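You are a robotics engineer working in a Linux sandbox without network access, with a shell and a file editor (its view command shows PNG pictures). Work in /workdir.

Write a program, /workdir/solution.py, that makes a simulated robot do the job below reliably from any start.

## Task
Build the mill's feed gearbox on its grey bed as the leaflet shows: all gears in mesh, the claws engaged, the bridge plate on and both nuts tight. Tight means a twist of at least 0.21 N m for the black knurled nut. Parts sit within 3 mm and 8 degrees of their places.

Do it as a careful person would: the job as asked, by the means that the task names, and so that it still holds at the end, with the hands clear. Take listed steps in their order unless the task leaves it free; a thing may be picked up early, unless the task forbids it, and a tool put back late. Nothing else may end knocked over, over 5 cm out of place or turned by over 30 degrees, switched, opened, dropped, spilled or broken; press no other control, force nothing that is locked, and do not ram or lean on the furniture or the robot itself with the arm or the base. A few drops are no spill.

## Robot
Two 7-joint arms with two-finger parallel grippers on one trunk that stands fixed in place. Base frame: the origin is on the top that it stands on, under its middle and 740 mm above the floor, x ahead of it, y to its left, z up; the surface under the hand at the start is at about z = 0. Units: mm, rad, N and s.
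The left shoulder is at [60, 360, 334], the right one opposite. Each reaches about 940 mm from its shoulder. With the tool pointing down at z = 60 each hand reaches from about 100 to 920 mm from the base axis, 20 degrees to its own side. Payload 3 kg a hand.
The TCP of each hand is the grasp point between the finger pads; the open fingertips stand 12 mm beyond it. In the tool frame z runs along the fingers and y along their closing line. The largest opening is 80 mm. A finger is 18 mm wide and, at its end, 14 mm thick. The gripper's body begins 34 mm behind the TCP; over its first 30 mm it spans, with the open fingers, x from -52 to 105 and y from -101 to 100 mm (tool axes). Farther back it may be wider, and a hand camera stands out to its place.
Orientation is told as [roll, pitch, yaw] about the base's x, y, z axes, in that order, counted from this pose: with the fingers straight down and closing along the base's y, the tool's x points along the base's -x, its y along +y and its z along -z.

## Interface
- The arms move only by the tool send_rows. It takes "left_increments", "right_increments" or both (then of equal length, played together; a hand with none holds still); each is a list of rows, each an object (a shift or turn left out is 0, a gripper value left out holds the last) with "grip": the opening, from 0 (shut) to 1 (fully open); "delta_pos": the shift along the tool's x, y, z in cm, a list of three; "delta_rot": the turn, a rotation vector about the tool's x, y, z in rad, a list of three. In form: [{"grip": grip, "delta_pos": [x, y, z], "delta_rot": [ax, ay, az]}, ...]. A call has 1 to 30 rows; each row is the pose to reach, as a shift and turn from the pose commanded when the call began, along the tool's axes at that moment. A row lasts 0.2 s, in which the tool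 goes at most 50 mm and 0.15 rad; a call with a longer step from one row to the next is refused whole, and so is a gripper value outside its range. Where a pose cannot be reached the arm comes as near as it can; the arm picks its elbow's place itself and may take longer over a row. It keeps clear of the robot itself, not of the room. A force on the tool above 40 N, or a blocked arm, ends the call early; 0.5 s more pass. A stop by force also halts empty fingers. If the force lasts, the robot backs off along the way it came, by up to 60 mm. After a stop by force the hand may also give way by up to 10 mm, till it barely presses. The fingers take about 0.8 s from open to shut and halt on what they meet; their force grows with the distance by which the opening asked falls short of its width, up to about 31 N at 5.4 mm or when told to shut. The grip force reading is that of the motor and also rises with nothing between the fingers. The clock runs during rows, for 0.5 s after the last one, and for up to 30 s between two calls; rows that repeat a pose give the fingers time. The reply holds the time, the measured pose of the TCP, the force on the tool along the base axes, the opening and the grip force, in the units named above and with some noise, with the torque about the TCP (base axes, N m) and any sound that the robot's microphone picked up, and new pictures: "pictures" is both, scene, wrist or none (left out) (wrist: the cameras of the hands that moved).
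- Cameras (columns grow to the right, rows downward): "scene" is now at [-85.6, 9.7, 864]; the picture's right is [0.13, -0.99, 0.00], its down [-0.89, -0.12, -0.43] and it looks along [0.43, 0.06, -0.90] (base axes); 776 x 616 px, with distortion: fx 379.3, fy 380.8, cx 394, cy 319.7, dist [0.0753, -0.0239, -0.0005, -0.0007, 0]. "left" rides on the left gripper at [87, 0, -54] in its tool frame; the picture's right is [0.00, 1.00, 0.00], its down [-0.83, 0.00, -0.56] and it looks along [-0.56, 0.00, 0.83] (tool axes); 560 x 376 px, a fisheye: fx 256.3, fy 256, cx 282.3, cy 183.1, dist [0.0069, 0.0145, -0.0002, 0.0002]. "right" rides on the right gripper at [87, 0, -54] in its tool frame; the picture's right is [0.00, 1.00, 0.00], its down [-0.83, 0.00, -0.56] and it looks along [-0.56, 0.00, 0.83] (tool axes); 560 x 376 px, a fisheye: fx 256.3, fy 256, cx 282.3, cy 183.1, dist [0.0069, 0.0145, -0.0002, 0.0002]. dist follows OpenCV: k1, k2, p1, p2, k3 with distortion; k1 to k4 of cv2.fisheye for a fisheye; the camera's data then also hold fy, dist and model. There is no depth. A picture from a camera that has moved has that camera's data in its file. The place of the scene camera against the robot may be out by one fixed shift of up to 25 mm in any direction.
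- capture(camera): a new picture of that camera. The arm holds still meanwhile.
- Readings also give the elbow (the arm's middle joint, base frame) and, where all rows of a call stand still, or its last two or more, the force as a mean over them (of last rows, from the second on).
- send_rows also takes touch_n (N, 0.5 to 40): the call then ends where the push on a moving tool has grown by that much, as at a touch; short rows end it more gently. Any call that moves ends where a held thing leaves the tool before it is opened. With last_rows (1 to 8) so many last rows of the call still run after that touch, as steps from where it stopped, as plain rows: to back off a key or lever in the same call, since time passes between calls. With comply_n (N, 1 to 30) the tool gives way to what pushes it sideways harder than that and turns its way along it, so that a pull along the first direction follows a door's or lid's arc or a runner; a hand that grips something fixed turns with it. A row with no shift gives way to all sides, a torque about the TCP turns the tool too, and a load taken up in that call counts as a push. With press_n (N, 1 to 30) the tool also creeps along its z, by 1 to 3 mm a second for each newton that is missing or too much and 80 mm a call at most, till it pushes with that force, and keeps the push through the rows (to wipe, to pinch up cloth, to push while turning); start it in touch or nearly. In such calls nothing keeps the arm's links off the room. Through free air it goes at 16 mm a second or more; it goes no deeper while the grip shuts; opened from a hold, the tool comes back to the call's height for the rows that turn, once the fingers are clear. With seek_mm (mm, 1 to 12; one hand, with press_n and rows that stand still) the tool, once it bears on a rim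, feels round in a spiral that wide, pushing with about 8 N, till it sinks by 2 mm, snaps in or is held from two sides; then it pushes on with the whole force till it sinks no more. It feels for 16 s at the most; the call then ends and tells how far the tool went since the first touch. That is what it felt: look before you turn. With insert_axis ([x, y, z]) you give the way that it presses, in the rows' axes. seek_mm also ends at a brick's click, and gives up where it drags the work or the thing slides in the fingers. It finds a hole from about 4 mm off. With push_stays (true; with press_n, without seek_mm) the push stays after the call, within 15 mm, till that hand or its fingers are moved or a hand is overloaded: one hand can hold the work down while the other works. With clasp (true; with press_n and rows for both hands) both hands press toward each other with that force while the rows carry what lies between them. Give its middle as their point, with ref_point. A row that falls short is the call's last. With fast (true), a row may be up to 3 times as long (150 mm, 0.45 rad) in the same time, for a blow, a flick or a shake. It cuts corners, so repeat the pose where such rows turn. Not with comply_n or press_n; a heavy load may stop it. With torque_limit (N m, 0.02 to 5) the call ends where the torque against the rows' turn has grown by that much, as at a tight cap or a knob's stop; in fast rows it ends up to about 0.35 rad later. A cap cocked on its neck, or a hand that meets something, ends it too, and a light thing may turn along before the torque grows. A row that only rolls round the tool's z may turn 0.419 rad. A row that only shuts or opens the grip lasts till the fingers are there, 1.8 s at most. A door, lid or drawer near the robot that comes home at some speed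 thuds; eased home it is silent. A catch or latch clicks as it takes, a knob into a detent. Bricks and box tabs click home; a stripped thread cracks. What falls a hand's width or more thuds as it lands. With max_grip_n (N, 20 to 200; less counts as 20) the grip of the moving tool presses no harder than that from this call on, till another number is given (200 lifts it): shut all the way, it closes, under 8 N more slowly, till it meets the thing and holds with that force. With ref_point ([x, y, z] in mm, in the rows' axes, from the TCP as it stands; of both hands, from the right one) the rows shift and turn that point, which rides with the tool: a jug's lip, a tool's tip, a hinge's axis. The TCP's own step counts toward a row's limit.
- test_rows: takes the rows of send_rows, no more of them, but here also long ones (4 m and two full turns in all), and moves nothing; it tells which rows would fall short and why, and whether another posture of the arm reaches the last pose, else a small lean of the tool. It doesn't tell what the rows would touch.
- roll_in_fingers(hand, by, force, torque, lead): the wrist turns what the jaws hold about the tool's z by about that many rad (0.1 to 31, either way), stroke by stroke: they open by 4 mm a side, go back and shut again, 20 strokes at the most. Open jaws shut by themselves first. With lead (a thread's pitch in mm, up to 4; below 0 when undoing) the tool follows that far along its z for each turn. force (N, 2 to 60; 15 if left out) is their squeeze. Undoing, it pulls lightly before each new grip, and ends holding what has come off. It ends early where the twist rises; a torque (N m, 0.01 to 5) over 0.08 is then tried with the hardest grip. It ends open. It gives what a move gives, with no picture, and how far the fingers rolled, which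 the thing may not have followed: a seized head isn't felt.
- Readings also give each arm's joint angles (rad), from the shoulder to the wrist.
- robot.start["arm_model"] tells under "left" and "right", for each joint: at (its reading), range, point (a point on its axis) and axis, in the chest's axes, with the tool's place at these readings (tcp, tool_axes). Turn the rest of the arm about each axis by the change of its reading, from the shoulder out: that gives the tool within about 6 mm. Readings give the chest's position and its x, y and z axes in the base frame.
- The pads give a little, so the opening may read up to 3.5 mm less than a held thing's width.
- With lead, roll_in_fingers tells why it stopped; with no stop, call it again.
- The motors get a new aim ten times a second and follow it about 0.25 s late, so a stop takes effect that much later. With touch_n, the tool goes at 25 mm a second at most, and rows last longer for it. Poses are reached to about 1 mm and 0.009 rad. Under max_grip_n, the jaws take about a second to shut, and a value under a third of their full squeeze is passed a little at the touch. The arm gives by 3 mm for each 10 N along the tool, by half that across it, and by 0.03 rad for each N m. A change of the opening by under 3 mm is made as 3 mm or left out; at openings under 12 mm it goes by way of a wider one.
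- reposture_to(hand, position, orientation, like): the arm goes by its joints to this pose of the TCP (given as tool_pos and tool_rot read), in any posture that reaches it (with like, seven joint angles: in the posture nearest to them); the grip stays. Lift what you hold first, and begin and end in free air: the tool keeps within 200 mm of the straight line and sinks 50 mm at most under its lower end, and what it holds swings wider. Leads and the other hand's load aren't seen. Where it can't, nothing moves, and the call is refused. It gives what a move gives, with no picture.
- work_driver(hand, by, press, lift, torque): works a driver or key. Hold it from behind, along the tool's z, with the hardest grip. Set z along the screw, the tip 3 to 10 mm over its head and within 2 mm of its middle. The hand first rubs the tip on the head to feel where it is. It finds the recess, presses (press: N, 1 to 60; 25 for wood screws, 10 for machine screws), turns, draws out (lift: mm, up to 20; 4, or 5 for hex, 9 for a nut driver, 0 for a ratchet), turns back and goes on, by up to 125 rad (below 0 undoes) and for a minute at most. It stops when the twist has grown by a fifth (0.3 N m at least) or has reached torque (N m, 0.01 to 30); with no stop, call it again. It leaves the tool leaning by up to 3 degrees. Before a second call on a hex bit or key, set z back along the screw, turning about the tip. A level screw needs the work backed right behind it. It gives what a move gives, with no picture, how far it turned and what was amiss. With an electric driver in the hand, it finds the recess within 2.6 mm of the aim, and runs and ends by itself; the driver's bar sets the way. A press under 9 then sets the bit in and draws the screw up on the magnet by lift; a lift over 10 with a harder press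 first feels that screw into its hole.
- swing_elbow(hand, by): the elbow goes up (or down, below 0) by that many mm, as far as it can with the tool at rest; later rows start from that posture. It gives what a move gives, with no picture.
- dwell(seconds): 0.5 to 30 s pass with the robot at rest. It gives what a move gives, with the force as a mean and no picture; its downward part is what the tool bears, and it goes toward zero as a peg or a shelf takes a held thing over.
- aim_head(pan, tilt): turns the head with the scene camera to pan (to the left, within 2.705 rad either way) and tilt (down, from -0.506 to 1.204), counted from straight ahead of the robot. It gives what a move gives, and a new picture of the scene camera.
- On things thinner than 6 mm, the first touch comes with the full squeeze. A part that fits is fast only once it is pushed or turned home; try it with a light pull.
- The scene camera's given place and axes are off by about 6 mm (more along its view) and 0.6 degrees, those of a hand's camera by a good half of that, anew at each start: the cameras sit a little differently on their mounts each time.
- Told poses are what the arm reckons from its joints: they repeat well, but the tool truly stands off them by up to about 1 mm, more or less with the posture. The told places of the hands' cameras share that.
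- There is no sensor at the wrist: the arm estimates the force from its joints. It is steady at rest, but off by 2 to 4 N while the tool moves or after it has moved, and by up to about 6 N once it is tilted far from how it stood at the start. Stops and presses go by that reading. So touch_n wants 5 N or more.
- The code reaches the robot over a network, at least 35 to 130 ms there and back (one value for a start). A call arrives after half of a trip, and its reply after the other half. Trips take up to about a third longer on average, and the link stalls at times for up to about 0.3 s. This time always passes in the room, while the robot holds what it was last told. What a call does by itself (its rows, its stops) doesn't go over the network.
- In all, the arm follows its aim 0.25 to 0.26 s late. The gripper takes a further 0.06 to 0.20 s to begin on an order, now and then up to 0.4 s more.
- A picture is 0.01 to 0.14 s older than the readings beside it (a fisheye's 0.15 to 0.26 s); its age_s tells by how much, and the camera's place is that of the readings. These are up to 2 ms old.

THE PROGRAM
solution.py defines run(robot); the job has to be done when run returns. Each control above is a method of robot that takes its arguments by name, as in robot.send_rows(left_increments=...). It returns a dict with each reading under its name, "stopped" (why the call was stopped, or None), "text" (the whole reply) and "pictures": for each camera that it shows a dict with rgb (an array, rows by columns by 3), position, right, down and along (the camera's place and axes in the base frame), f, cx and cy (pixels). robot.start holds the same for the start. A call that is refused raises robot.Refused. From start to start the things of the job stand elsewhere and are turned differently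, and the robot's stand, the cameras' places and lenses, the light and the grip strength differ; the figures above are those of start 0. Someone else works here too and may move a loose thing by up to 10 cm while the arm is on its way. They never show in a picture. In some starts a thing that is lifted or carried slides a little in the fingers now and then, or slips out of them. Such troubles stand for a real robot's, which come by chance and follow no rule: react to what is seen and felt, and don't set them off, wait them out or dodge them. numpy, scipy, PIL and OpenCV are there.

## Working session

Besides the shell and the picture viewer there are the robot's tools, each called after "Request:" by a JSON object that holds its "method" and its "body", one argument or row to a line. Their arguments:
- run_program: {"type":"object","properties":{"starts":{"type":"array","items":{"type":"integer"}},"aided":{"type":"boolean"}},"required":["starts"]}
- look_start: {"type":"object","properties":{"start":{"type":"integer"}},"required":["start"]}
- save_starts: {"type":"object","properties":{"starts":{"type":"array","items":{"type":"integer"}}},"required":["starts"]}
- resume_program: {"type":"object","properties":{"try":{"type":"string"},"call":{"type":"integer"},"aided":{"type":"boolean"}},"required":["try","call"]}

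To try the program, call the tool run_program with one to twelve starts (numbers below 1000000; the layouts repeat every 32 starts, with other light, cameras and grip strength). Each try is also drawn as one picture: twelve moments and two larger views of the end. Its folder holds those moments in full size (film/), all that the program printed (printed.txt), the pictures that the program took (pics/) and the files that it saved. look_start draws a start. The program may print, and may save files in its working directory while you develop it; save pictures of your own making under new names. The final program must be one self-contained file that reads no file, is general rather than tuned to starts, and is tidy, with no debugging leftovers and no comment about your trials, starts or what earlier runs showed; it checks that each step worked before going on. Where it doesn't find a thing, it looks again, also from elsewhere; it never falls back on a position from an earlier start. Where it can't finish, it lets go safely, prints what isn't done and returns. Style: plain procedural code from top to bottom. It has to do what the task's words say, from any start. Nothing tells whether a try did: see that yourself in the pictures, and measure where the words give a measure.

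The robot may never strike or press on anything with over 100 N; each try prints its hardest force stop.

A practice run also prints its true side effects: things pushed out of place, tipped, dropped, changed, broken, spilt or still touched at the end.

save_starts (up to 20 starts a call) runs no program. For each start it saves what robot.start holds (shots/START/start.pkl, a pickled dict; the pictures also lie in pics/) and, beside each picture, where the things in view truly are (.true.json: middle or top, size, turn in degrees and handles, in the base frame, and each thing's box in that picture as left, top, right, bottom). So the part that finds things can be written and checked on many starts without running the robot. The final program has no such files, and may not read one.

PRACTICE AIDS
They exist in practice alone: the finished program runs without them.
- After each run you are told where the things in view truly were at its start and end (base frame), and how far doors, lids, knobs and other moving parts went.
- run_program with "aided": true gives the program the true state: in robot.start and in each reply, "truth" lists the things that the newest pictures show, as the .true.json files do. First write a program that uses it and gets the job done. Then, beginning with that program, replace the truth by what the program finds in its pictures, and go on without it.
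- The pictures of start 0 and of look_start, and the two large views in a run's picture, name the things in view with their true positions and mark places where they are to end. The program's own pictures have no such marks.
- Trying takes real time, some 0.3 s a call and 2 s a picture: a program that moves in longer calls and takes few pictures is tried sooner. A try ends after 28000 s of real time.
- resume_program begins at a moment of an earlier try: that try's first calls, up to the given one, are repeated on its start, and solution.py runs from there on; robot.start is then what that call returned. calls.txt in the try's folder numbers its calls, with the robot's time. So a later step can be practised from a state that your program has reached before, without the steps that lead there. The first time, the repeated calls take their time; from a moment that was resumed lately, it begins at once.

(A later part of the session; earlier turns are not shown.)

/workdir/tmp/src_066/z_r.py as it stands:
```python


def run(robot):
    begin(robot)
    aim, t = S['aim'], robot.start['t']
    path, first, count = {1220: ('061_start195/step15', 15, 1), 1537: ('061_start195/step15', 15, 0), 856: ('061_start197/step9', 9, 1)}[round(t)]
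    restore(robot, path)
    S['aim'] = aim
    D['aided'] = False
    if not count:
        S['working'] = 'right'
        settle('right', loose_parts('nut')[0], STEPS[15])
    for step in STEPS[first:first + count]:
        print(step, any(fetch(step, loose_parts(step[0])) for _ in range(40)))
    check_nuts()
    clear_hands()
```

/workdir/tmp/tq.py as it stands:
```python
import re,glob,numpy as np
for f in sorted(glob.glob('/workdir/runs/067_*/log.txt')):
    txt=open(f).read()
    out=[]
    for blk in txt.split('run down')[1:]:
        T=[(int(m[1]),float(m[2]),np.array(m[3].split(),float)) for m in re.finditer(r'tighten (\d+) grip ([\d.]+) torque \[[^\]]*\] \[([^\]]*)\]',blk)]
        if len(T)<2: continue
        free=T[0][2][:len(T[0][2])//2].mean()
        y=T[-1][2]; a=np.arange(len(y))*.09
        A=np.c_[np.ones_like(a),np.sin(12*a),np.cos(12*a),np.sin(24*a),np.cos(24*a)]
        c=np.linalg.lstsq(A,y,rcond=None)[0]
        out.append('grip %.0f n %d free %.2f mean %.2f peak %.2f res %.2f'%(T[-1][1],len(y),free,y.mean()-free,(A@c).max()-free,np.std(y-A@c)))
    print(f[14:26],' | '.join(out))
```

```bash
cd /workdir && sed -n 1520,1884p solution.py; sed -n 325,378p solution.py
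```

```text
    set_opening(hand, width + RELEASE_ROOM)
    rise(hand)


def free_places(hand, thing, points, yaws):
    """Where a part can lie on the open mat, as (place, yaw), the roomiest and handiest first."""
    places = floor_grid((400, S['bed'][hand][1]), 160, 420, 20.).reshape(-1, 3)
    reach = {arm: np.linalg.norm(places - at_height(shoulder(arm), 0), axis=1) for arm in S['hands']}
    awkward = sum(np.maximum(np.abs(distance - 510) - 170, 0) * (1. if arm == hand else .2) for arm, distance in reach.items())
    tree, found = KDTree(points[:, :2]), []
    for yaw in yaws:
        edge = cloud(dict(thing, place=np.zeros(3), yaw=yaw))[::11]
        room = tree.query((places[:, None] + edge)[..., :2], distance_upper_bound=70.)[0].min(1)
        cost = np.maximum(70 - room, 0) + awkward + .03 * np.linalg.norm(places - S['aim'][hand][0], axis=1)
        found += [(cost[index], places[index], yaw) for index in np.flatnonzero(room > 12)]
    return [(place, yaw) for _, place, yaw in sorted(found, key=lambda entry: entry[0])]


def can_be_stood_up(hand, points, thing):
    return any(ways_to_part(hand, points, thing, grip) for grip in grips_for(thing, 0.) if not grip['later'][1])


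def put_down(hand):
    """Puts the held part on a free place of the mat; one that is to lie, so that it can be stood up from there."""
    held = S['held']
    thing, foot, (tilt, lean) = held['thing'], held['foot'], held['later']
    resting = dict(thing, lean=lean)
    rest = posed(thing, np.zeros(3), 0., lean)['place'][2] if lean else 0.
    z = max(least_height(tilt) - 2 + (tool_axes(0., tilt) @ foot)[2], rest)
    yaws = ALL_YAWS[::2] if thing['kind'] == 'plate' else np.pi + np.arange(-1.3, 1.4, .65) if is_lying(resting) else [0.]
    points, tries = obstacles(hand, thing, STEPS[:-3]), 0
    for place, yaw in free_places(hand, resting, points, yaws)[:400]:
        ways = ways_to(hand, points, at_height(place, z), foot, held['width'] + FINGER_ROOM + 10, tilt,
                       [yaw - held['spin']] if has_direction(resting) else ALL_YAWS)
        if not ways or ways[0][0] > DETOUR_COST:
            continue
        if is_lying(resting) and not can_be_stood_up(hand, points, dict(resting, place=at_height(place, rest), yaw=yaw)):
            continue
        if come_over(hand, ways):
            carry(hand, foot, at_height(place, z + 20))
            lower(hand, foot, place, z - (3 if z == rest else 0), 1.)
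            thing.update(place=at_height(place_of(hand, foot), rest), yaw=yaw, lean=lean, failed=set())
            let_go(hand)
            return
        tries += 1
        if tries == 4:
            break
    raise Stuck('no free place to put the %s down' % thing['kind'])


# ---------------------------------------------------------------- setting in

def entry_height(step):
    kind, along, _ = step
    return BED_TOP if kind == 'axle' else STUD_TOP if kind == 'plate' or along in STUD_PLACES else AXLE_TOP


def feel_for_hole(hand):
    """Feels round in a spiral till the held part sinks. Returns where its foot then is."""
    move(hand, rest=4, press_n=9, seek_mm=4, insert_axis=downward(hand))
    return place_of(hand, S['held']['foot'])


def can_turn(hand, points, step, grip, angle):
    """Whether the hand, in that grip on a step's part, has room and postures to turn so far about the upright."""
    for between in np.linspace(0., angle, int(abs(angle) / .13) + 2)[1:]:
        axes = turn(UP, between) @ S['aim'][hand][1]
        pos = on_bed(hand, *step[1:]) - axes @ grip['foot']
        if not posture(hand, pos, axes) or gaps(points, pos, axes, grip['width'] + RELEASE_ROOM).min() <= 0:
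            return False
    return True


def slide_on(hand, step):
    """Lowers the held part, feeling for its hole where it meets a rim and turning it where teeth or claws meet end on.
    Tells whether it is far enough on to be let go; one that has slid down in the fingers seems a little high."""
    kind, along, seat = step
    goal, foot, axes = on_bed(hand, along, seat), S['held']['foot'], S['aim'][hand][1]
    points, (lowest, highest, angles) = obstacles(hand, S['held']['thing']), TURNS.get(kind, (0., 0., ()))
    turns = [turn(UP, angle) @ axes for angle in angles if can_turn(hand, points, step, S['held'], angle)]
    carry(hand, foot, at_height(goal, entry_height(step) + 12))
    felt_at = []
    while True:
        z = lower(hand, foot, goal, seat - 1.5)
        high, vain = z > seat + MOST_SLIDE, sum(abs(height - z) < 2 for height in felt_at)
        if turns and (lowest < z - seat < highest or high and vain):
            clear = at_height(goal, max(z + 3, seat + highest + 1))
            carry(hand, foot, clear)
            carry(hand, foot, clear, turns.pop(0))
        elif high and vain < 2 and len(felt_at) < 4:
            felt_at.append(z)
            goal = feel_for_hole(hand)
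            carry(hand, foot, goal + UP)
        else:
            return not high or z < entry_height(step) - 12


def longest_stroke(hand, nut, step, grip):
    """Brings the hand over a stud. Returns its axes before and after the longest stroke that it has room for, and the angle."""
    place, axes, points, limits = on_bed(hand, step[1], STUD_TOP + 10), S['aim'][hand][1], obstacles(hand, nut), []
    carry(hand, grip['foot'], place)
    for way in (1, -1):
        turns = [turn(UP, angle) @ axes for angle in way * np.arange(.25, 1.51, .25) if can_turn(hand, points, step, grip, angle)]
        while turns and not can_reach(hand, *[(place - turned @ grip['foot'], turned) for turned in turns]):
            turns.pop()
        limits.append(turns[-1] if turns else axes)
    return *limits, wrap(yaw_of(limits[0]) - yaw_of(limits[1]))


def stroke(hand, foot, axes):
    """Turns the nut till the hand has these axes, following the thread down."""
    pos, before = S['aim'][hand]
    carry(hand, foot, pos + before @ foot - wrap(yaw_of(before) - yaw_of(axes)) * THREAD_LEAD * UP, axes)


def start_nut(hand, step):
    """Sets the held nut on its stud, turns it once and pulls lightly. Tells whether the thread has caught."""
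    goal, foot = on_bed(hand, step[1], STUD_TOP + 10), S['held']['foot']
    first, last, sweep = longest_stroke(hand, S['held']['thing'], step, S['held'])
    if sweep < LEAST_STROKE:
        S['unreached'].add((step, hand, S['held']['later'][0]))
        return False
    for _ in range(4):
        carry(hand, foot, goal)
        carry(hand, foot, goal, first)
        if lower(hand, foot, goal, STUD_TOP - 4, 1.) > STUD_TOP + 1:
            goal = at_height(feel_for_hole(hand), goal[2])
        stroke(hand, foot, last)
        pos = pose(hand)[0]
        caught = not move(hand, pos + 6 * UP, step=.7, touch_n=10)
        if caught:
            move(hand, pos)
            return True
    return False


def tighten(hand, sweep):
    """Turns on in small steps, and counts how often the fingers are forced apart over a corner of the knurl.
    A free nut follows them; only a tight one makes them slip, at a twist of 0.25 to 0.5 N m."""
    slips, narrowest, (pos, first) = 0, opening(hand), S['aim'][hand]
    for angle in np.arange(.09, sweep, .09):
        move(hand, pos, turn(UP, -angle) @ first)
        if opening(hand) > narrowest + .4:
            slips, narrowest = slips + 1, opening(hand)
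        narrowest = min(narrowest, opening(hand))
    return slips


def come_to_nut(nut, step):
    """Brings an open hand over a nut on its stud, as upright as it can. Returns the hand, its grip and its longest stroke."""
    for tilt in TILTS[:4]:
        grip = standing_grips(nut, tilt)[0]
        for hand in sorted(S['hands'], key=lambda hand: hand != S['working']):
            if come_over(hand, ways_to_seat(hand, obstacles(hand, nut), step, grip)):
                set_opening(hand, grip['width'] + RELEASE_ROOM)
                first, last, sweep = longest_stroke(hand, nut, step, grip)
                if sweep > LEAST_STROKE:
                    return hand, grip, first, last, sweep
    raise Stuck('no hand has room to turn the nut')


def run_down(nut, step, z):
    """Runs a nut down its stud from that height, stroke by stroke, and tightens it.
    Returns the height at which it ends, or zero where the fingers do not find it."""
    _, along, seat = step
    hand, grip, first, last, sweep = come_to_nut(nut, step)
    z, slips, there = min(z, STUD_TOP - 1.5), 0, True
    for _ in np.arange(0., 60., sweep):
        carry(hand, grip['foot'], on_bed(hand, along, max(z, seat)), first)
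        move(hand, width=0., rest=4, max_grip_n=NUT_GRIP)
        there = opening(hand) > grip['width'] - 5
        if there and z > seat + .3:
            stroke(hand, grip['foot'], last)
        elif there:
            slips += tighten(hand, sweep)
        z -= wrap(yaw_of(first) - yaw_of(pose(hand)[1])) * THREAD_LEAD
        set_opening(hand, grip['width'] + RELEASE_ROOM)
        if slips >= 4 or not there:
            break
    move(hand, rest=1, max_grip_n=200)
    rise(hand)
    if there and slips < 4:
        raise Stuck('the nut does not get tight')
    return seat if there else 0.


def height_on_pin(hand, thing, step):
    """Looks at a step's pin from close by. Returns the height of the part's foot on it, or None if it is not there."""
    kind, along, seat = step
    middle, reach = (seat + entry_height(step)) / 2, (entry_height(step) - seat) / 2 + 2
    over = on_bed(hand, along, max(seat + height_of(kind) + 35, STUD_TOP + 30))
    if not come_over(hand, ways_to(hand, obstacles(hand, thing), over, np.zeros(3), 80., .2, ALL_YAWS)):
        return None
    move(hand, over, width=80., rest=2)
    view = look(hand)
    trial = dict(thing, place=on_bed(hand, along, middle), yaw=0., lean=0.)
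    trial['place'], score = fit_edges([view], trial, [UP], reach)
    inner, outer, top = THINGS[kind]['face']
    face = sample(likeness(view, THINGS[kind]['colour']), project(view, trial['place'] + top * UP + (inner + outer) / 2 * RING))
    return trial['place'][2] if score > .45 and face.mean() > .1 else None


def feel_height(hand, thing, step, likely):
    """Sets the finger tips on a part, astride its pin. Returns the height of its foot, or the likely one where the hand has no room."""
    kind, along, seat = step
    goal, points = on_bed(hand, along, seat), obstacles(hand, thing)
    width = 0. if kind == 'axle' else sum(radius for radius, _ in THINGS[kind]['rims'][-2:])
    for tilt in TILTS:
        foot = foot_under_tips(kind, tilt)
        if come_over(hand, ways_to(hand, points, goal, foot, width, tilt, ALL_YAWS)):
            set_opening(hand, width)
            carry(hand, foot, at_height(goal, entry_height(step) + 4))
            z = lower(hand, foot, goal, seat - 7)
            if width:
                set_opening(hand, width + RELEASE_ROOM)
            rise(hand)
            return z
    return likely


def finish(hand, thing, step, likely):
    """Feels how high a part sits on its pin, or screws a nut down. One that is above its seat is to be taken again,
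    and one that is not there is looked for."""
    kind, along, seat = step
    z = seat if kind == 'plate' else run_down(thing, step, likely) if kind == 'nut' else feel_height(hand, thing, step, likely)
    if z < seat - 6:
        thing.update(place=on_bed(hand, along), lean=0., failed=set())
        find_again(thing)
    else:
        loose = z > seat + 2.5
        thing.update(place=on_bed(hand, along, z if loose else seat), yaw=S['bed'][hand][2], lean=0., loose=loose)


def settle(hand, thing, step):
    """Looks whether a part that was lost over its pin has fallen onto it."""
    z = height_on_pin(hand, thing, step)
    if z is None:
        find_again(thing)
    else:
        finish(hand, thing, step, z)


def set_in(hand, step):
    """Takes the held part to its place, brings it home and lets go. Where it can't, the part is still held."""
    held = S['held']
    if not come_over(hand, ways_to_seat(hand, obstacles(hand, held['thing']), step, held)):
        S['unreached'].add((step, hand, held['later'][0]))
    elif start_nut(hand, step) if step[0] == 'nut' else slide_on(hand, step):
        z = place_of(hand, held['foot'])[2]
        let_go(hand)
        finish(hand, held['thing'], step, z)
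    else:
        rise(hand)


# ---------------------------------------------------------------- the job

def loose_parts(kind):
    return [thing for thing in S['things'] if thing['kind'] == kind and thing['loose']]


def fetch(step, parts, aside=False):
    """Makes one try at one of these parts: it goes to its seat, or to a handier place. One that has gone astray
    comes first, since it may be in the way. Tells whether the step is done."""
    astray = [thing for thing in parts if thing['lean'] or thing['place'][2] > STAND_FLOOR]
    plan = best_plan(step, astray) or best_plan(step, parts)
    if plan is None:
        if not any(drag(step, thing) for thing in parts):
            plan_afresh(step, parts)
        return False
    cost, thing, hand, grip, direct = plan
    fallen = thing['lean'] > 0
    try:
        if not pick(thing, hand, grip) and is_on_pin(thing):
            settle(hand, thing, step)
        if S['held'] and direct and not aside:
            set_in(hand, step)
        if S['held']:
            put_down(hand)
            if fallen:
                find_again(thing)
    except Dropped:
        place, S['held'] = place_of(hand, S['held']['foot']), None
        thing.update(place=at_height(place, 0.), lean=0., failed=set())
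        set_opening(hand, grip['width'] + RELEASE_ROOM)
        rise(hand)
        if apart(place, on_bed(hand, step[1])) < 25 and thing['kind'] != 'plate':
            settle(hand, thing, step)
        else:
            find_again(thing)
    return not thing['loose']


def plan_afresh(step, parts):
    """Forgets the ways that failed with these parts, to try them once more."""
    if not any(thing['failed'] for thing in parts):
        raise Stuck('no way to take the ' + step[0])
    for thing in parts:
        thing['failed'] = set()
    S['unreached'].clear()


def make_room():
    """Moves those parts to an open place that the growing gearbox would keep the hand from."""
    last_steps = {step[0]: number for number, step in enumerate(STEPS) if step[0] != 'axle'}
    for kind, number in last_steps.items():
        for thing in loose_parts(kind):
            for _ in range(20):
                later = best_plan(STEPS[number], [thing], STEPS[:number])
                if later and later[0] < 1.5 * DETOUR_COST:
                    break
                if best_plan(STEPS[number], [thing]):
                    fetch(STEPS[number], [thing], aside=True)
                elif not drag(STEPS[number], thing):
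                    break


def check_nuts():
    """Looks at the finished gearbox once more, and says so if a nut does not show on its stud."""
    views = look_about(on_bed(S['working'], BED_MIDDLE))
    for nut in [thing for thing in S['things'] if thing['kind'] == 'nut']:
        if all(fit_edges([view], nut, LEVEL, 2.)[1] < .2 for view in views):
            print('A nut does not show on its stud.')


def clear_hands():
    hand = S['working']
    if S['held']:
        try:
            put_down(hand)
        except (Stuck, Dropped):
            if S['held']:
                lower(hand, np.zeros(3), pose(hand)[0], 14.)
                let_go(hand)
    if hand:
        withdraw(hand)
        rise(hand, 280.)


def begin(robot):
    S.clear()
    S.update(robot=robot, reading=robot.start, model=robot.start['arm_model'], chest=np.array(robot.start['chest position']),
             mount={hand: MOUNT for hand in HANDS}, mat={}, bed={}, views=[], things=[], working=None,
             hands=[], clutter=np.zeros((0, 3)), held=None, unreached=set())
    S['aim'] = {hand: pose(hand) for hand in HANDS}


def run(robot):
    begin(robot)
    to_do = list(STEPS)
    try:
        survey()
        take_stock()
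        map_clutter()
        while to_do:
            if len(STEPS) - len(to_do) in (0, len(AXLE_PLACES)):
                make_room()
            if not any(fetch(to_do[0], loose_parts(to_do[0][0])) for _ in range(40)):
                raise Stuck('the %s could not be set in' % to_do[0][0])
            to_do.pop(0)
        check_nuts()
        print('The gearbox is built.')
    except (Stuck, robot.Refused) as trouble:
        print('Stopped: %s. Not done: %s.' % (trouble, ', '.join(kind for kind, _, _ in to_do)))
    clear_hands()
    valid = ((joints > low + .035) & (joints < high - .035)).all(1) & (ratio[:, 0] < 1) & (q4[:, 0] > .62)
    valid &= (elbow[:, 2] > 0) & (from_mast > 110) & (np.abs(q5[:, 0]) < 1.7) & (wrist[:, 2] + shoulder(hand)[2] > 150)
    if not valid.any():
        return None
    twisted = np.abs(q5) * (1.5 + 200 * np.maximum(q4 - 2.9, 0))
    strain = (320 - elbow[:, 2]) / 80 + (twisted + .15 * (q7 + .7) ** 2 + 6 * np.maximum(np.abs(q4 - 1.9) - .9, 0))[:, 0]
    best = np.where(valid, strain, np.inf).argmin()
    return joints[best], strain[best]


def tool_pose(hand, joints):
    model = S['model'][hand]
    pos, axes = np.array(model['tcp']), np.transpose(model['tool_axes'])
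    for point, axis, angle in list(zip(model['point'], model['axis'], joints - model['at']))[::-1]:
        pos, axes = point + turn(axis, angle) @ (pos - point), turn(axis, angle) @ axes
    return pos + S['chest'], axes


def check_hold(hand):
    held = S['held']
    if held and held['hand'] == hand:
        if 'left the tool' in (S['reading']['stopped'] or '') or opening(hand) < held['width'] - 5:
            raise Dropped


def jump(hand, pos, axes):
    """Goes to a pose by the joints, if the way is clear. Tells whether it got there."""
    found = posture(hand, pos, axes)
    if found is None or not way_is_clear(hand, found[0]):
        return False
    try:
        reply = call('reposture_to', hand=hand, position=pos.tolist(), like=found[0].tolist(),
                     orientation=Rotation.from_matrix(axes @ DOWNWARD).as_euler('xyz').tolist())
    except S['robot'].Refused as refusal:
        return False
    arrived = not reply['stopped'] and np.linalg.norm(pose(hand)[0] - pos) < 5
    S['aim'][hand] = (pos, axes) if arrived else pose(hand)
    check_hold(hand)
    return arrived


def row_to(hand, pos, axes, share=1., pivot=(0., 0., 0.)):
    """The row for that share of the way to a pose, on which a pivot (given in the tool's axes) goes straight."""
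    start, start_axes = S['aim'][hand]
    spin = share * turn_vector(start_axes.T @ axes)
    shift = share * (start_axes.T @ (pos + axes @ pivot - start) - pivot) + pivot - cv2.Rodrigues(spin)[0] @ pivot
    return dict(delta_pos=(shift / 10).tolist(), delta_rot=spin.tolist())


def can_reach(hand, *poses):
    """Whether the hand can go straight from one of these poses to the next."""
    text = call('test_rows', **{hand + '_increments': [row_to(hand, *goal) for goal in poses]})['text']
    return 'fall short' not in text
```

```bash
cd /workdir && python3 tmp/tq.py; grep -h "tighten" runs/067_start219/log.txt | cut -c1-260 | head -20; for d in runs/074_*; do echo $d $(cat $d/printed.txt) $(ls $d/pics | wc -l); done; awk '{$1="";$2="";$3=""; print}' runs/074_start229/calls.txt | sort | uniq -c; ls runs/074_start229/pics | tail -6
```

```text
067_start216 
067_start217 grip 29 n 33 free 0.02 mean 0.23 peak 0.38 res 0.10 | grip 28 n 33 free 0.07 mean 0.17 peak 0.35 res 0.09
067_start218 grip 32 n 33 free 0.23 mean 0.19 peak 0.42 res 0.13 | grip 32 n 33 free 0.25 mean 0.19 peak 0.41 res 0.10
067_start219 grip 29 n 33 free 0.03 mean 0.15 peak 0.33 res 0.09 | grip 27 n 33 free -0.04 mean 0.16 peak 0.37 res 0.08
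067_start220 
067_start221 grip 32 n 33 free -0.07 mean 0.32 peak 0.51 res 0.08 | grip 27 n 33 free -0.05 mean 0.22 peak 0.36 res 0.07
067_start222 grip 30 n 33 free -0.07 mean 0.18 peak 0.41 res 0.13 | grip 29 n 33 free -0.03 mean 0.13 peak 0.29 res 0.09
067_start223 grip 29 n 33 free 0.03 mean 0.21 peak 0.39 res 0.08 | grip 28 n 33 free 0.04 mean 0.16 peak 0.36 res 0.10
067_start224 grip 23 n 33 free 0.06 mean 0.30 peak 0.41 res 0.11 | grip 22 n 33 free -0.03 mean 0.18 peak 0.28 res 0.09
067_start225 grip 22 n 33 free 0.05 mean 0.16 peak 0.27 res 0.07 | grip 23 n 33 free 0.06 mean 0.14 peak 0.29 res 0.06
067_start226 grip 24 n 33 free -0.02 mean 0.15 peak 0.29 res 0.10 | grip 26 n 33 free 0.03 mean 0.08 peak 0.25 res 0.09
067_start227 grip 26 n 33 free -0.05 mean 0.19 peak 0.41 res 0.08 | grip 26 n 33 free -0.02 mean 0.15 peak 0.24 res 0.12
   tighten 1 grip 29.6 torque [-0.08  0.06  0.24] [-0.1   0.12  0.05  0.01  0.11 -0.12  0.    0.03 -0.01  0.07 -0.04  0.02  0.01  0.01  0.08  0.2  -0.01 -0.02  0.14 -0.11 -0.09  0.06  0.22  0.09  0.21  0.17  0.2   0.04  0.08  0.25  0.39  0.29  0.32]
   tighten 6 grip 29.2 torque [-0.05  0.2   0.38] [-0.09  0.47  0.24  0.2   0.19  0.07 -0.16  0.31  0.28  0.3   0.23  0.02 -0.06  0.32  0.26  0.2   0.07  0.02  0.    0.39  0.3   0.26  0.1  -0.02 -0.07  0.39  0.33  0.35  0.16  0.    0.04  0.32  0.44]
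   tighten 0 grip 26.3 torque [-0.12  0.    0.13] [ 0.11 -0.12  0.04 -0.12 -0.05 -0.06 -0.07  0.    0.05  0.02  0.   -0.19 -0.1  -0.13 -0.01 -0.04  0.08 -0.09  0.07  0.05 -0.06  0.04 -0.11 -0.09  0.08  0.    0.01  0.13  0.11  0.04  0.17  0.22  0.31]
   tighten 5 grip 26.7 torque [-0.09  0.09  0.31] [ 0.07  0.02 -0.08  0.33  0.32  0.25  0.05  0.12 -0.09  0.31  0.42  0.09  0.22  0.07  0.06  0.31  0.25  0.22  0.02 -0.14 -0.07  0.08  0.17  0.19  0.02 -0.11  0.21  0.31  0.19  0.02  0.08 -0.12  0.23]
runs/074_start228 The gearbox is built. 156
runs/074_start229 The gearbox is built. 212
runs/074_start230 The gearbox is built. 136
runs/074_start231 The gearbox is built. 136
runs/074_start232 The gearbox is built. 136
runs/074_start233 The gearbox is built. 136
runs/074_start234 The gearbox is built. 136
runs/074_start235 The gearbox is built. 144
runs/074_start236 The gearbox is built. 164
runs/074_start237 The gearbox is built. 142
runs/074_start238 The gearbox is built. 136
runs/074_start239 The gearbox is built. 192
    210    reposture_to
    955    send_rows
    182    test_rows
928_left.json
928_left.png
964_left.json
964_left.png
966_left.json
966_left.png
```

```bash
cd /workdir && grep -n -A16 "^def tighten" src/g_steps.py; grep -n -B2 -A4 "as refusal" src/*.py; grep -n -A12 "except Dropped" src/g_steps.py; cat build.py; cat tmp/ed.py
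```

```text
420:def tighten(hand, sweep):
421-    """Turns on in small steps, and counts how often the fingers are forced apart over a corner of the knurl.
422-    A free nut follows them; only a tight one makes them slip, at a twist of 0.25 to 0.5 N m."""
423-    slips, narrowest, (pos, first) = 0, opening(hand), S['aim'][hand]
424-    widths = []  #DBG
425-    for angle in np.arange(.09, sweep, .09):
426-        move(hand, pos, turn(UP, -angle) @ first)
427-        widths.append(S['reading'][hand + '_torque'][2])  #DBG
428-        if opening(hand) > narrowest + .4:
429-            slips, narrowest = slips + 1, opening(hand)
430-        narrowest = min(narrowest, opening(hand))
431-    log('   tighten', slips, 'grip', S['reading'][hand + '_grasp_force'], 'torque', np.percentile(widths, [10, 50, 90]), np.array(widths))  #DBG
432-    return slips
433-
434-
435-def come_to_nut(nut, step):
436-    """Brings an open hand over a nut on its stud, as upright as it can. Returns the hand, its grip and its longest stroke."""
src/b_arm.py-96-        reply = call('reposture_to', hand=hand, position=pos.tolist(), like=found[0].tolist(),
src/b_arm.py-97-                     orientation=Rotation.from_matrix(axes @ DOWNWARD).as_euler('xyz').tolist())
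src/b_arm.py:98:    except S['robot'].Refused as refusal:
src/b_arm.py-99-        log('   refused', hand, pose(hand)[0], pos, np.array(S['reading'][hand + '_joint angles']), found[0], refusal)  #DBG
src/b_arm.py-100-        return False
src/b_arm.py-101-    arrived = not reply['stopped'] and np.linalg.norm(pose(hand)[0] - pos) < 5
src/b_arm.py-102-    S['aim'][hand] = (pos, axes) if arrived else pose(hand)
574:    except Dropped:
575-        place, S['held'] = place_of(hand, S['held']['foot']), None
576-        log('DROPPED', thing['kind'], place, S['reading']['t'], S['reading']['stopped'])  #DBG
577-        thing.update(place=at_height(place, 0.), lean=0., failed=set())
578-        set_opening(hand, grip['width'] + RELEASE_ROOM)
579-        rise(hand)
580-        if apart(place, on_bed(hand, step[1])) < 25 and thing['kind'] != 'plate':
581-            settle(hand, thing, step)
582-        else:
583-            find_again(thing)
584-    return not thing['loose']
585-
586-
import sys,glob,re
mode=sys.argv[1]
s=''.join(open(f).read() for f in sorted(glob.glob('/workdir/src/[a-h]_*.py')))
if mode=='final':
    s=''.join(l for l in s.splitlines(True) if '#DBG' not in l).rstrip()+'\n'
else:
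    s=s.rstrip()+'\n\n\n'+open('/workdir/src/y_dbg.py').read()
    if mode!='dbg': s+=open(f'/workdir/src/z_{mode}.py').read()
open('/workdir/solution.py','w').write(s)
compile(s,'solution.py','exec'); print(len(s.splitlines()),'lines')
import dis,builtins,types
ns={}; code=compile(s,'solution.py','exec'); exec(code,ns)
used=set()
def walk(c):
    for i in dis.get_instructions(c):
        if i.opname in('LOAD_GLOBAL','LOAD_NAME'):
            used.add(i.argval)
            if i.argval not in ns and not hasattr(builtins,i.argval): print('UNDEFINED',i.argval,'in',c.co_name)
    for k in c.co_consts:
        if isinstance(k,types.CodeType): walk(k)
walk(code)
if mode=='final': print('unused:',[n for n in ns if n not in used and not n.startswith('__') and n!='run'])
def edit(f,*pairs):
    f='/workdir/src/'+f; s=open(f).read()
    for x,y in pairs:
        assert s.count(x)==1,(x,s.count(x)); s=s.replace(x,y)
    open(f,'w').write(s)
def between(f,a,b,new):
    f='/workdir/src/'+f; s=open(f).read()
    i=s.index(a); j=s.index(b,i+1) if b else len(s)
    open(f,'w').write(s[:i]+new+s[j:])
def ed(f,x,y): edit(f+'.py',(x,y))
```

```bash
cd /workdir && ls -lt src tmp | head -70; ls runs | sed 's/_start.*//' | uniq -c | tr '\n' ' '; grep -l "roll_in_fingers" runs/*/solution.py | head -30; cat src/z_r.py | head -60; cat src/y_dbg.py
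```

```text
tmp:
total 11252
drwxr-xr-x 2 agent agent    4096 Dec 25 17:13 src_074
-rw-r--r-- 1 agent agent   92137 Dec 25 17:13 solution_final_074.py
-rw-r--r-- 1 agent agent     745 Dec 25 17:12 tq.py
-rw-r--r-- 1 agent agent     819 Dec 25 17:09 e4.py
-rw-r--r-- 1 agent agent     506 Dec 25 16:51 e3.py
-rw-r--r-- 1 agent agent     577 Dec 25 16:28 a13.py
-rw-r--r-- 1 agent agent    3049 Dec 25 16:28 e2.py
-rw-r--r-- 1 agent agent     770 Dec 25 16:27 a12.py
-rw-r--r-- 1 agent agent  414592 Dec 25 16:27 m.png
-rw-r--r-- 1 agent agent     374 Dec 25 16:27 a11.py
-rw-r--r-- 1 agent agent     896 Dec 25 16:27 a10.py
-rw-r--r-- 1 agent agent   95895 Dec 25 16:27 cand1.pkl
-rw-r--r-- 1 agent agent   96131 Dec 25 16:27 cand0.pkl
-rw-r--r-- 1 agent agent    1632 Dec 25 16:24 a9.py
-rw-r--r-- 1 agent agent    1312 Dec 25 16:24 a8.py
-rw-r--r-- 1 agent agent     474 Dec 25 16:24 a7.py
-rw-r--r-- 1 agent agent     867 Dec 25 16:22 sk.py
-rw-r--r-- 1 agent agent   91585 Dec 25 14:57 final_a.py
-rw-r--r-- 1 agent agent    3176 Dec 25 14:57 e1.py
drwxr-xr-x 2 agent agent    4096 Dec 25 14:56 src_066
drwxr-xr-x 2 agent agent    4096 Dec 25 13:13 src_061
-rw-r--r-- 1 agent agent     581 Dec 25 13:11 b1.py
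-rw-r--r-- 1 agent agent    1142 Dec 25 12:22 el.py
drwxr-xr-x 2 agent agent    4096 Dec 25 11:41 src_060
-rw-r--r-- 1 agent agent     363 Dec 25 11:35 ed.py
drwxr-xr-x 2 agent agent    4096 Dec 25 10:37 src_058
-rw-r--r-- 1 agent agent     865 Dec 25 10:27 a6.py
-rw-r--r-- 1 agent agent     436 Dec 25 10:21 a5.py
-rw-r--r-- 1 agent agent    1195 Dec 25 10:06 o1.txt
-rw-r--r-- 1 agent agent    1092 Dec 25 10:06 o0.txt
-rw-r--r-- 1 agent agent     619 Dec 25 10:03 a4.py
-rw-r--r-- 1 agent agent     555 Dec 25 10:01 a3.py
-rw-r--r-- 1 agent agent     151 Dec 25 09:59 ex2.py
-rw-r--r-- 1 agent agent    2234 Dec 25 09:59 ex.py
-rw-r--r-- 1 agent agent     424 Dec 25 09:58 a2.py
drwxr-xr-x 2 agent agent    4096 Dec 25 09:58 src_049
-rw-r--r-- 1 agent agent    1204 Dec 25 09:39 t28.py
-rw-r--r-- 1 agent agent   52872 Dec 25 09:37 m2.png
-rw-r--r-- 1 agent agent     687 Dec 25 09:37 a1.py
-rw-r--r-- 1 agent agent     387 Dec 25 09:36 g.sh
-rw-r--r-- 1 agent agent    1041 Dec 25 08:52 t26.py
-rw-r--r-- 1 agent agent     212 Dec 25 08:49 seq_a.txt
-rw-r--r-- 1 agent agent     288 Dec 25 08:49 seq_b.txt
-rw-r--r-- 1 agent agent     745 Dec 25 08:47 seq_24.txt
-rw-r--r-- 1 agent agent     820 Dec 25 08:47 seq_16.txt
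-rw-r--r-- 1 agent agent     686 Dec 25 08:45 om4.py
drwxr-xr-x 2 agent agent    4096 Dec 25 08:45 src_045
-rw-r--r-- 1 agent agent    1764 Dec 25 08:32 om3.py
-rw-r--r-- 1 agent agent     820 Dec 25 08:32 plot.py
-rw-r--r-- 1 agent agent    1284 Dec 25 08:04 om2.py
-rw-r--r-- 1 agent agent    1195 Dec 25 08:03 om.py
-rw-r--r-- 1 agent agent     482 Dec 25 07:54 tg.py
-rw-r--r-- 1 agent agent    1558 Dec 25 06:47 ex1.txt
-rw-r--r-- 1 agent agent    1604 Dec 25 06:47 ex0.txt
-rw-r--r-- 1 agent agent    1179 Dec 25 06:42 fz.py
drwxr-xr-x 2 agent agent    4096 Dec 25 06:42 src_044
-rw-r--r-- 1 agent agent   21026 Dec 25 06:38 fm.pkl
-rw-r--r-- 1 agent agent    1202 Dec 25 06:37 fm.py
-rw-r--r-- 1 agent agent     382 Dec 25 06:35 v1.py
-rw-r--r-- 1 agent agent     952 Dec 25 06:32 st2.py
-rw-r--r-- 1 agent agent    1048 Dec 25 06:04 o1.py
-rw-r--r-- 1 agent agent     765 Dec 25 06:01 lay.py
-rw-r--r-- 1 agent agent     970 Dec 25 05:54 st1.py
-rw-r--r-- 1 agent agent     839 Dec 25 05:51 t.py
-rw-r--r-- 1 agent agent    1302 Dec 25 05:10 seq.py
-rw-r--r-- 1 agent agent    1363 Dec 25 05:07 why2.py
-rw-r--r-- 1 agent agent  945954 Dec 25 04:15 fail116.pkl
-rw-r--r-- 1 agent agent  939899 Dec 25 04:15 fail112.pkl
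      1 002       1 004       1 005       2 006      12 007      12 008       1 009       3 010       4 011       1 012       1 013       1 014       1 015       1 016       1 017       1 018       4 019       1 020       1 021       1 022       1 023       1 024       1 025       1 026       1 027       1 028       1 029       2 030       1 031       6 032       3 033       3 034       3 035       1 036       1 037       1 038       3 039      12 040       1 041      12 042       1 043      12 044      12 045       3 046       4 047       1 048      12 049       1 050       1 051       1 052       1 053       1 054       1 055       1 056       1 057      12 058       1 059      12 060      12 061       1 062       1 063       1 064       1 065      12 066      12 067       1 068       1 069       1 070       1 071       1 072       1 073      12 074 runs/023_start33/solution.py
runs/024_start33/solution.py
runs/025_start33/solution.py
runs/027_start33/solution.py
runs/041_start99/solution.py


def run(robot):
    begin(robot)
    aim, t = S['aim'], robot.start['t']
    path, first, count = TABLE[round(t)]
    restore(robot, path)
    S['aim'] = aim
    for step in STEPS[first:first + count]:
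        print(step, any(fetch(step, loose_parts(step[0])) for _ in range(40)))
    clear_hands()


TABLE = {233: ('067_start216/step2', 2, 1), 598: ('067_start217/step7', 7, 1), 596: ('067_start217/step7', 7, 1), 563: ('067_start226/step7', 7, 1), 750: ('067_start227/step10', 10, 1)}
np.set_printoptions(precision=2, suppress=True, linewidth=200)
D = dict(n=0, tag='v', truth={}, log=None, held=False, aided=False)
def log(*a):
    if D['log'] is None: D['log'] = open('log.txt', 'w')
    print(*a, file=D['log'], flush=True)
def keep(hand, picture):
    r = S['reading']
    for t in r.get('truth') or []:
        D['truth'][(t['name'], *t['centre'][:2])] = t
    pickle.dump(dict(pic=picture, truth=r.get('truth'), pose=pose(hand), hand=hand, mount=S['mount'][hand], bed=S['bed'].get(hand), info=D.get('info'),
                     things=S['things'], mat=S['mat'].get(hand),
                     r={k: v for k, v in r.items() if k not in ('pictures', 'truth')}), open(f"v{D['n']:03d}_{D['tag']}.pkl", 'wb'))
    D['n'] += 1


NM={'flanged bush':'bush','short spacer':'spacer','blue pillar':'pillar','black knurled nut':'nut','bridge plate':'plate','steel axle':'axle','axle stand':'stand'}
def terr(thing, T=None):
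    T = T or D['truth'].values()
    return min([apart(middle_of(thing), t['centre']) for t in T if NM.get(t['name'], t['name']) == thing['kind']] or [-1])
def save(name):
    log('SAVE', name, 't', S['reading']['t'])
    pickle.dump({k: v for k, v in S.items() if k not in ('robot', 'views', 'reading')}, open(name + '.state', 'wb'))
def restore(robot, path):
    S.update(pickle.load(open('/workdir/runs/' + path + '.state', 'rb')), robot=robot, reading=robot.start, views=[])


def tr(goal, kind):
    return [(t['centre'],t['foot_top_z'],t['tilt'],t['yaw']) for t in S['reading'].get('truth') or [] if apart(t['centre'],goal)<12 and NM.get(t['name'],t['name'])==kind]
def held_error(hand):
    kind=S['held']['thing']['kind']; pos,axes=pose(hand)
    T=[t for t in S['reading'].get('truth') or [] if NM.get(t['name'],t['name'])==kind and np.linalg.norm(t['centre']-pos)<90]
    if T:
        e=turn(UP,yaw_of(axes)).T@(T[0]['centre']-place_of(hand,S['held']['foot'])-UP*height_of(kind)/2)
        log('   SLID' if np.abs(e).max()>1.8 or T[0]['tilt']>1.5 and kind!='steel gear' else '   held',kind,e,'tilt',T[0]['tilt'],'width %.1f'%(opening(hand)-S['held']['width']))


def lost_truth(thing):
    known = [o for o in others_than(thing) if o['kind'] == thing['kind']]
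    return [(t['centre'], t['tilt']) for t in S['reading'].get('truth') or [] if NM.get(t['name'], t['name']) == thing['kind'] and all(apart(t['centre'], middle_of(o)) > 8 for o in known)]
```

```bash
cd /workdir && for r in 023_start33 024_start33 025_start33 026_start33 027_start33 041_start99; do echo == $r; cut -c1-260 runs/$r/printed.txt | head -24; done; sed -n '/^def run(robot)/,$p' runs/041_start99/solution.py | tail -45
```

```text
== 023_start33
{'stopped': 'the jaws are shut, and hold nothing', 't': 276.1, 'fingers rolled': 0.0, 'strokes': 0} [267.4  57.2  98.4] 0.0 1.5669959999973333
tool_rot: [0.002, 0.002, 1.567]
right_wrist_force: [0.8, -0.2, 0.0]
right_mean force: [0.78, -0.16, 0.08]
right_torque: [0.02, 0.3, -0.05]
right_gripper_width: 0.0
right_grasp_force: 22.0
right_joint angles: [0.361, 0.295, 0.686, 2.494, -0.429, 0.456, -0.15]
right_elbow: [183.9, -257.1, 617.8]
chest position: [0.1, 0.0, 334.1]
chest axes: [[1.0, 0.0, 0.0], [0.0, 1.0, 0.0], [0.0, 0.0, 1.0]]
head pan, tilt: [-0.115, 1.119]
fingers rolled: 0.0
strokes: 0
stopped: the jaws are shut, and hold nothing
[]
{'stopped': 'the jaws are shut, and hold nothing', 't': 279.3, 'fingers rolled': 0.0, 'strokes': 0} [267.4  57.2  98.4] 0.0 1.5669959999973333
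[]
{'stopped': 'the jaws are shut, and hold nothing', 't': 282.4, 'fingers rolled': 0.0, 'strokes': 0} [267.4  57.2  98.4] 0.0 1.5669959999973333
[]
{'stopped': 'the jaws are shut, and hold nothing', 't': 285.4, 'fingers rolled': 0.0, 'strokes': 0} [267.4  57.2  98.4] 0.0 1.5669959999973333
[]
{'stopped': 'the jaws are shut, and hold nothing', 't': 288.5, 'fingers rolled': 0.0, 'strokes': 0} [267.4  57.2  98.4] 0.0 1.5669959999973333
[]
== 024_start33
start [] [267.4  57.2  98.4] 0.0 [0.8, -0.1, 0.1] -0.04 -0.15
turn [] [267.2  57.3  98.4] 0.0 [-0.1, 0.8, 0.9] -0.22 0.169
turn [] [267.1  57.   98.4] 0.0 [-0.4, -1.9, 6.5] 0.05 1.082
{'stopped': 'the jaws are shut, and hold nothing', 't': 283.1, 'stops so far': '1, the hardest at 40 N', 'fingers rolled': 0.0, 'strokes': 0}
roll [] [267.1  57.   98.4] 0.0 [0.5, -0.7, -0.1] 0.06 1.077
{'stopped': 'the jaws are shut, and hold nothing', 't': 286.2, 'stops so far': '1, the hardest at 40 N', 'fingers rolled': 0.0, 'strokes': 0}
roll [] [267.1  57.   98.4] 0.0 [0.5, -0.7, -0.2] 0.06 1.077
{'stopped': 'the jaws are shut, and hold nothing', 't': 289.3, 'stops so far': '1, the hardest at 40 N', 'fingers rolled': 0.0, 'strokes': 0}
roll [] [267.1  57.   98.4] 0.0 [0.6, -0.7, 0.0] 0.05 1.077
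{'stopped': 'the jaws are shut, and hold nothing', 't': 292.4, 'stops so far': '1, the hardest at 40 N', 'fingers rolled': 0.0, 'strokes': 0}
roll [] [267.1  57.   98.4] 0.0 [0.6, -0.7, -0.1] 0.07 1.077
== 025_start33
   fit nut [178.4   65.12   0.  ] moved [-1.6  1.3  0. ] score 0.70 truth 0.6
   grip nut right width 29.2 [ 0.4  -0.52 -0.4 ]
True
   down [-0.34  0.   85.5 ] stopped in row 10  [-0.7, 0.9, 0.9]
start [([267.0, 58.0, 93.0], [85.0, 102.0], 0, -164.0)] [267.1  58.1  99.6] 28.8 [-0.6, 0.9, 0.7] -0.02 -0.105
{'stopped': None, 't': 306.8, 'fingers rolled': 6.301, 'strokes': 4}
roll [([267.0, 57.0, 92.0], [84.0, 101.0], 0, -166.0)] [267.2  57.9  98.5] 44.8 [-0.2, 1.3, -0.2] -0.05 -0.143
{'stopped': None, 't': 358.2, 'fingers rolled': 12.601, 'strokes': 6}
roll [([267.0, 57.0, 90.0], [81.0, 98.0], 0, -168.0)] [266.9  56.8  96.1] 44.8 [-0.5, 0.7, 1.0] -0.29 -0.15
{'stopped': None, 't': 410.3, 'fingers rolled': 12.601, 'strokes': 6}
roll [([267.0, 58.0, 87.0], [79.0, 96.0], 0, -171.0)] [267.1  57.9  92.4] 44.8 [0.4, 1.9, -0.5] -0.14 -0.108
{'stopped': 'the twist at the wrist rose to the torque asked for', 't': 450.4, 'fingers rolled': 7.034, 'strokes': 5}
roll [([267.0, 58.0, 86.0], [77.0, 94.0], 0, 173.0)] [267.6  57.9  90.4] 44.8 [0.4, 0.0, 0.3] -0.04 0.654
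== 026_start33
start [169.0] yaw 65.4 44.8 -0.2 0.0 None
free [169.0] yaw 64.0 44.8 -0.17 0.0 None
free [169.0] yaw 62.2 44.8 -0.11 0.0 None
shut [169.0] yaw 62.4 28.8 -0.05 27.8 None
turn [169.0] yaw 61.2 28.8 0.0 27.6 None
turn [168.0] yaw 60.1 28.8 0.1 28.1 None
turn [168.0] yaw 58.9 29.0 0.07 28.1 None
turn [168.0] yaw 57.7 29.2 0.06 28.2 None
turn [168.0] yaw 56.5 29.2 -0.01 27.8 None
turn [167.0] yaw 55.4 29.2 0.11 28.3 None
turn [167.0] yaw 54.1 29.2 0.0 27.8 None
turn [167.0] yaw 53.0 29.4 0.15 28.4 None
turn [167.0] yaw 51.9 29.4 0.13 28.3 None
turn [167.0] yaw 50.8 29.6 0.08 27.7 None
turn [167.0] yaw 49.4 29.6 0.01 28.3 None
turn [167.0] yaw 48.6 29.6 -0.03 27.3 None
turn [167.0] yaw 47.3 29.6 0.14 28.2 None
turn [167.0] yaw 45.9 29.6 -0.15 27.8 None
== 027_start33
start [-171.0] yaw 83.8 [267.2  57.7  92.5]
0.07 the twist at the wrist rose to the torque asked for 6.213 9 None |  [-173.0] yaw -217.8 [267.3  57.3  90.7]
0.15 the twist at the wrist rose to the torque asked for 0.017 2 None |  [-175.0] yaw -220.0 [267.4  57.3  90.5]
0.25 the twist at the wrist rose to the torque asked for 0.035 2 None |  [178.0] yaw -229.4 [267.3  57.4  90.2]
0.35 None 3.002 2 None |  [161.0] yaw -41.2 [270.8  54.3  90.8]
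0.45 None 3.002 3 None |  [161.0] yaw -33.2 [268.3  56.8  93.8]
0.45 None 3.002 3 None |  [160.0] yaw -25.2 [266.7  57.7  94.7]
0.55 None 3.002 3 None |  [160.0] yaw -16.7 [267.3  57.3  95.9]
0.55 None 3.002 2 None |  [160.0] yaw -68.7 [267.3  58.2  95.9]
== 041_start99
def lost_truth(thing):
    known = [o for o in others_than(thing) if o['kind'] == thing['kind']]
    return [(t['centre'], t['tilt']) for t in S['reading'].get('truth') or [] if NM.get(t['name'], t['name']) == thing['kind'] and all(apart(t['centre'], middle_of(o)) > 8 for o in known)]


def nut_yaw(hand):
    move(hand, rest=2, pictures='wrist')
    T=[t for t in S['reading'].get('truth') or [] if 'nut' in t['name'] and apart(t['centre'],pose(hand)[0])<20]
    return T[0]['yaw'] if T else None
def screw_on(hand, step):
    _, along, seat = step
    held = S['held']
    carry(hand, on_bed(hand, along, STUD_TOP + 10))
    first, last = (turn(UP, free_turn(hand, step, way)) @ S['aim'][hand][1] for way in (1, -1))
    start_nut(hand, step, first, last)
    turned = wrap(yaw_of(first) - yaw_of(last))
    place = held_foot(hand)
    def regrip(axes=first):
        set_opening(hand, held['width'] + RELEASE_ROOM)
        place[2] = max(STUD_TOP - 1 - turned * THREAD_PITCH / (2 * np.pi), seat)
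        move(hand, place - axes @ held['foot'], axes)
        set_opening(hand, 0.)
    while turned < 35:
        regrip(); turned += stroke(hand, last, 2.)
    regrip()
    def turn_to(a):
        axes = turn(UP, -a) @ first
        move(hand, at_height(place, seat) - axes @ held['foot'], axes)
    turn_to(1.3)
    for a in np.arange(1.4, 3.0, .1):
        turn_to(a); y = nut_yaw(hand)
        log('STEP %.1f hand %.1f nut %s' % (a, np.degrees(yaw_of(pose(hand)[1])), y), S['reading'][hand + '_torque'], S['reading'][hand + '_wrist_force'], opening(hand))
    turned = 45
    for k in range(3):
        regrip(); stroke(hand, last, 2.); log('LONG', nut_yaw(hand), S['reading'][hand + '_torque'])
    if held['tilt'] == 0:
        regrip(turn(UP, -1.5) @ first)
        r = call('roll_in_fingers', hand=hand, by=2., force=60, torque=.5, lead=1.25)
        S['aim'][hand] = pose(hand)
        log('ROLL', r['stopped'], r.get('fingers rolled'), r.get('strokes'), nut_yaw(hand)); log(r['text'][:600])
    return True
def run(robot):
    begin(robot); restore(robot, '040_start99/step14'); S['aim'] = {h: pose(h) for h in HANDS}
    for step in STEPS[14:]:
        any(fetch(step) for _ in range(5))
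```

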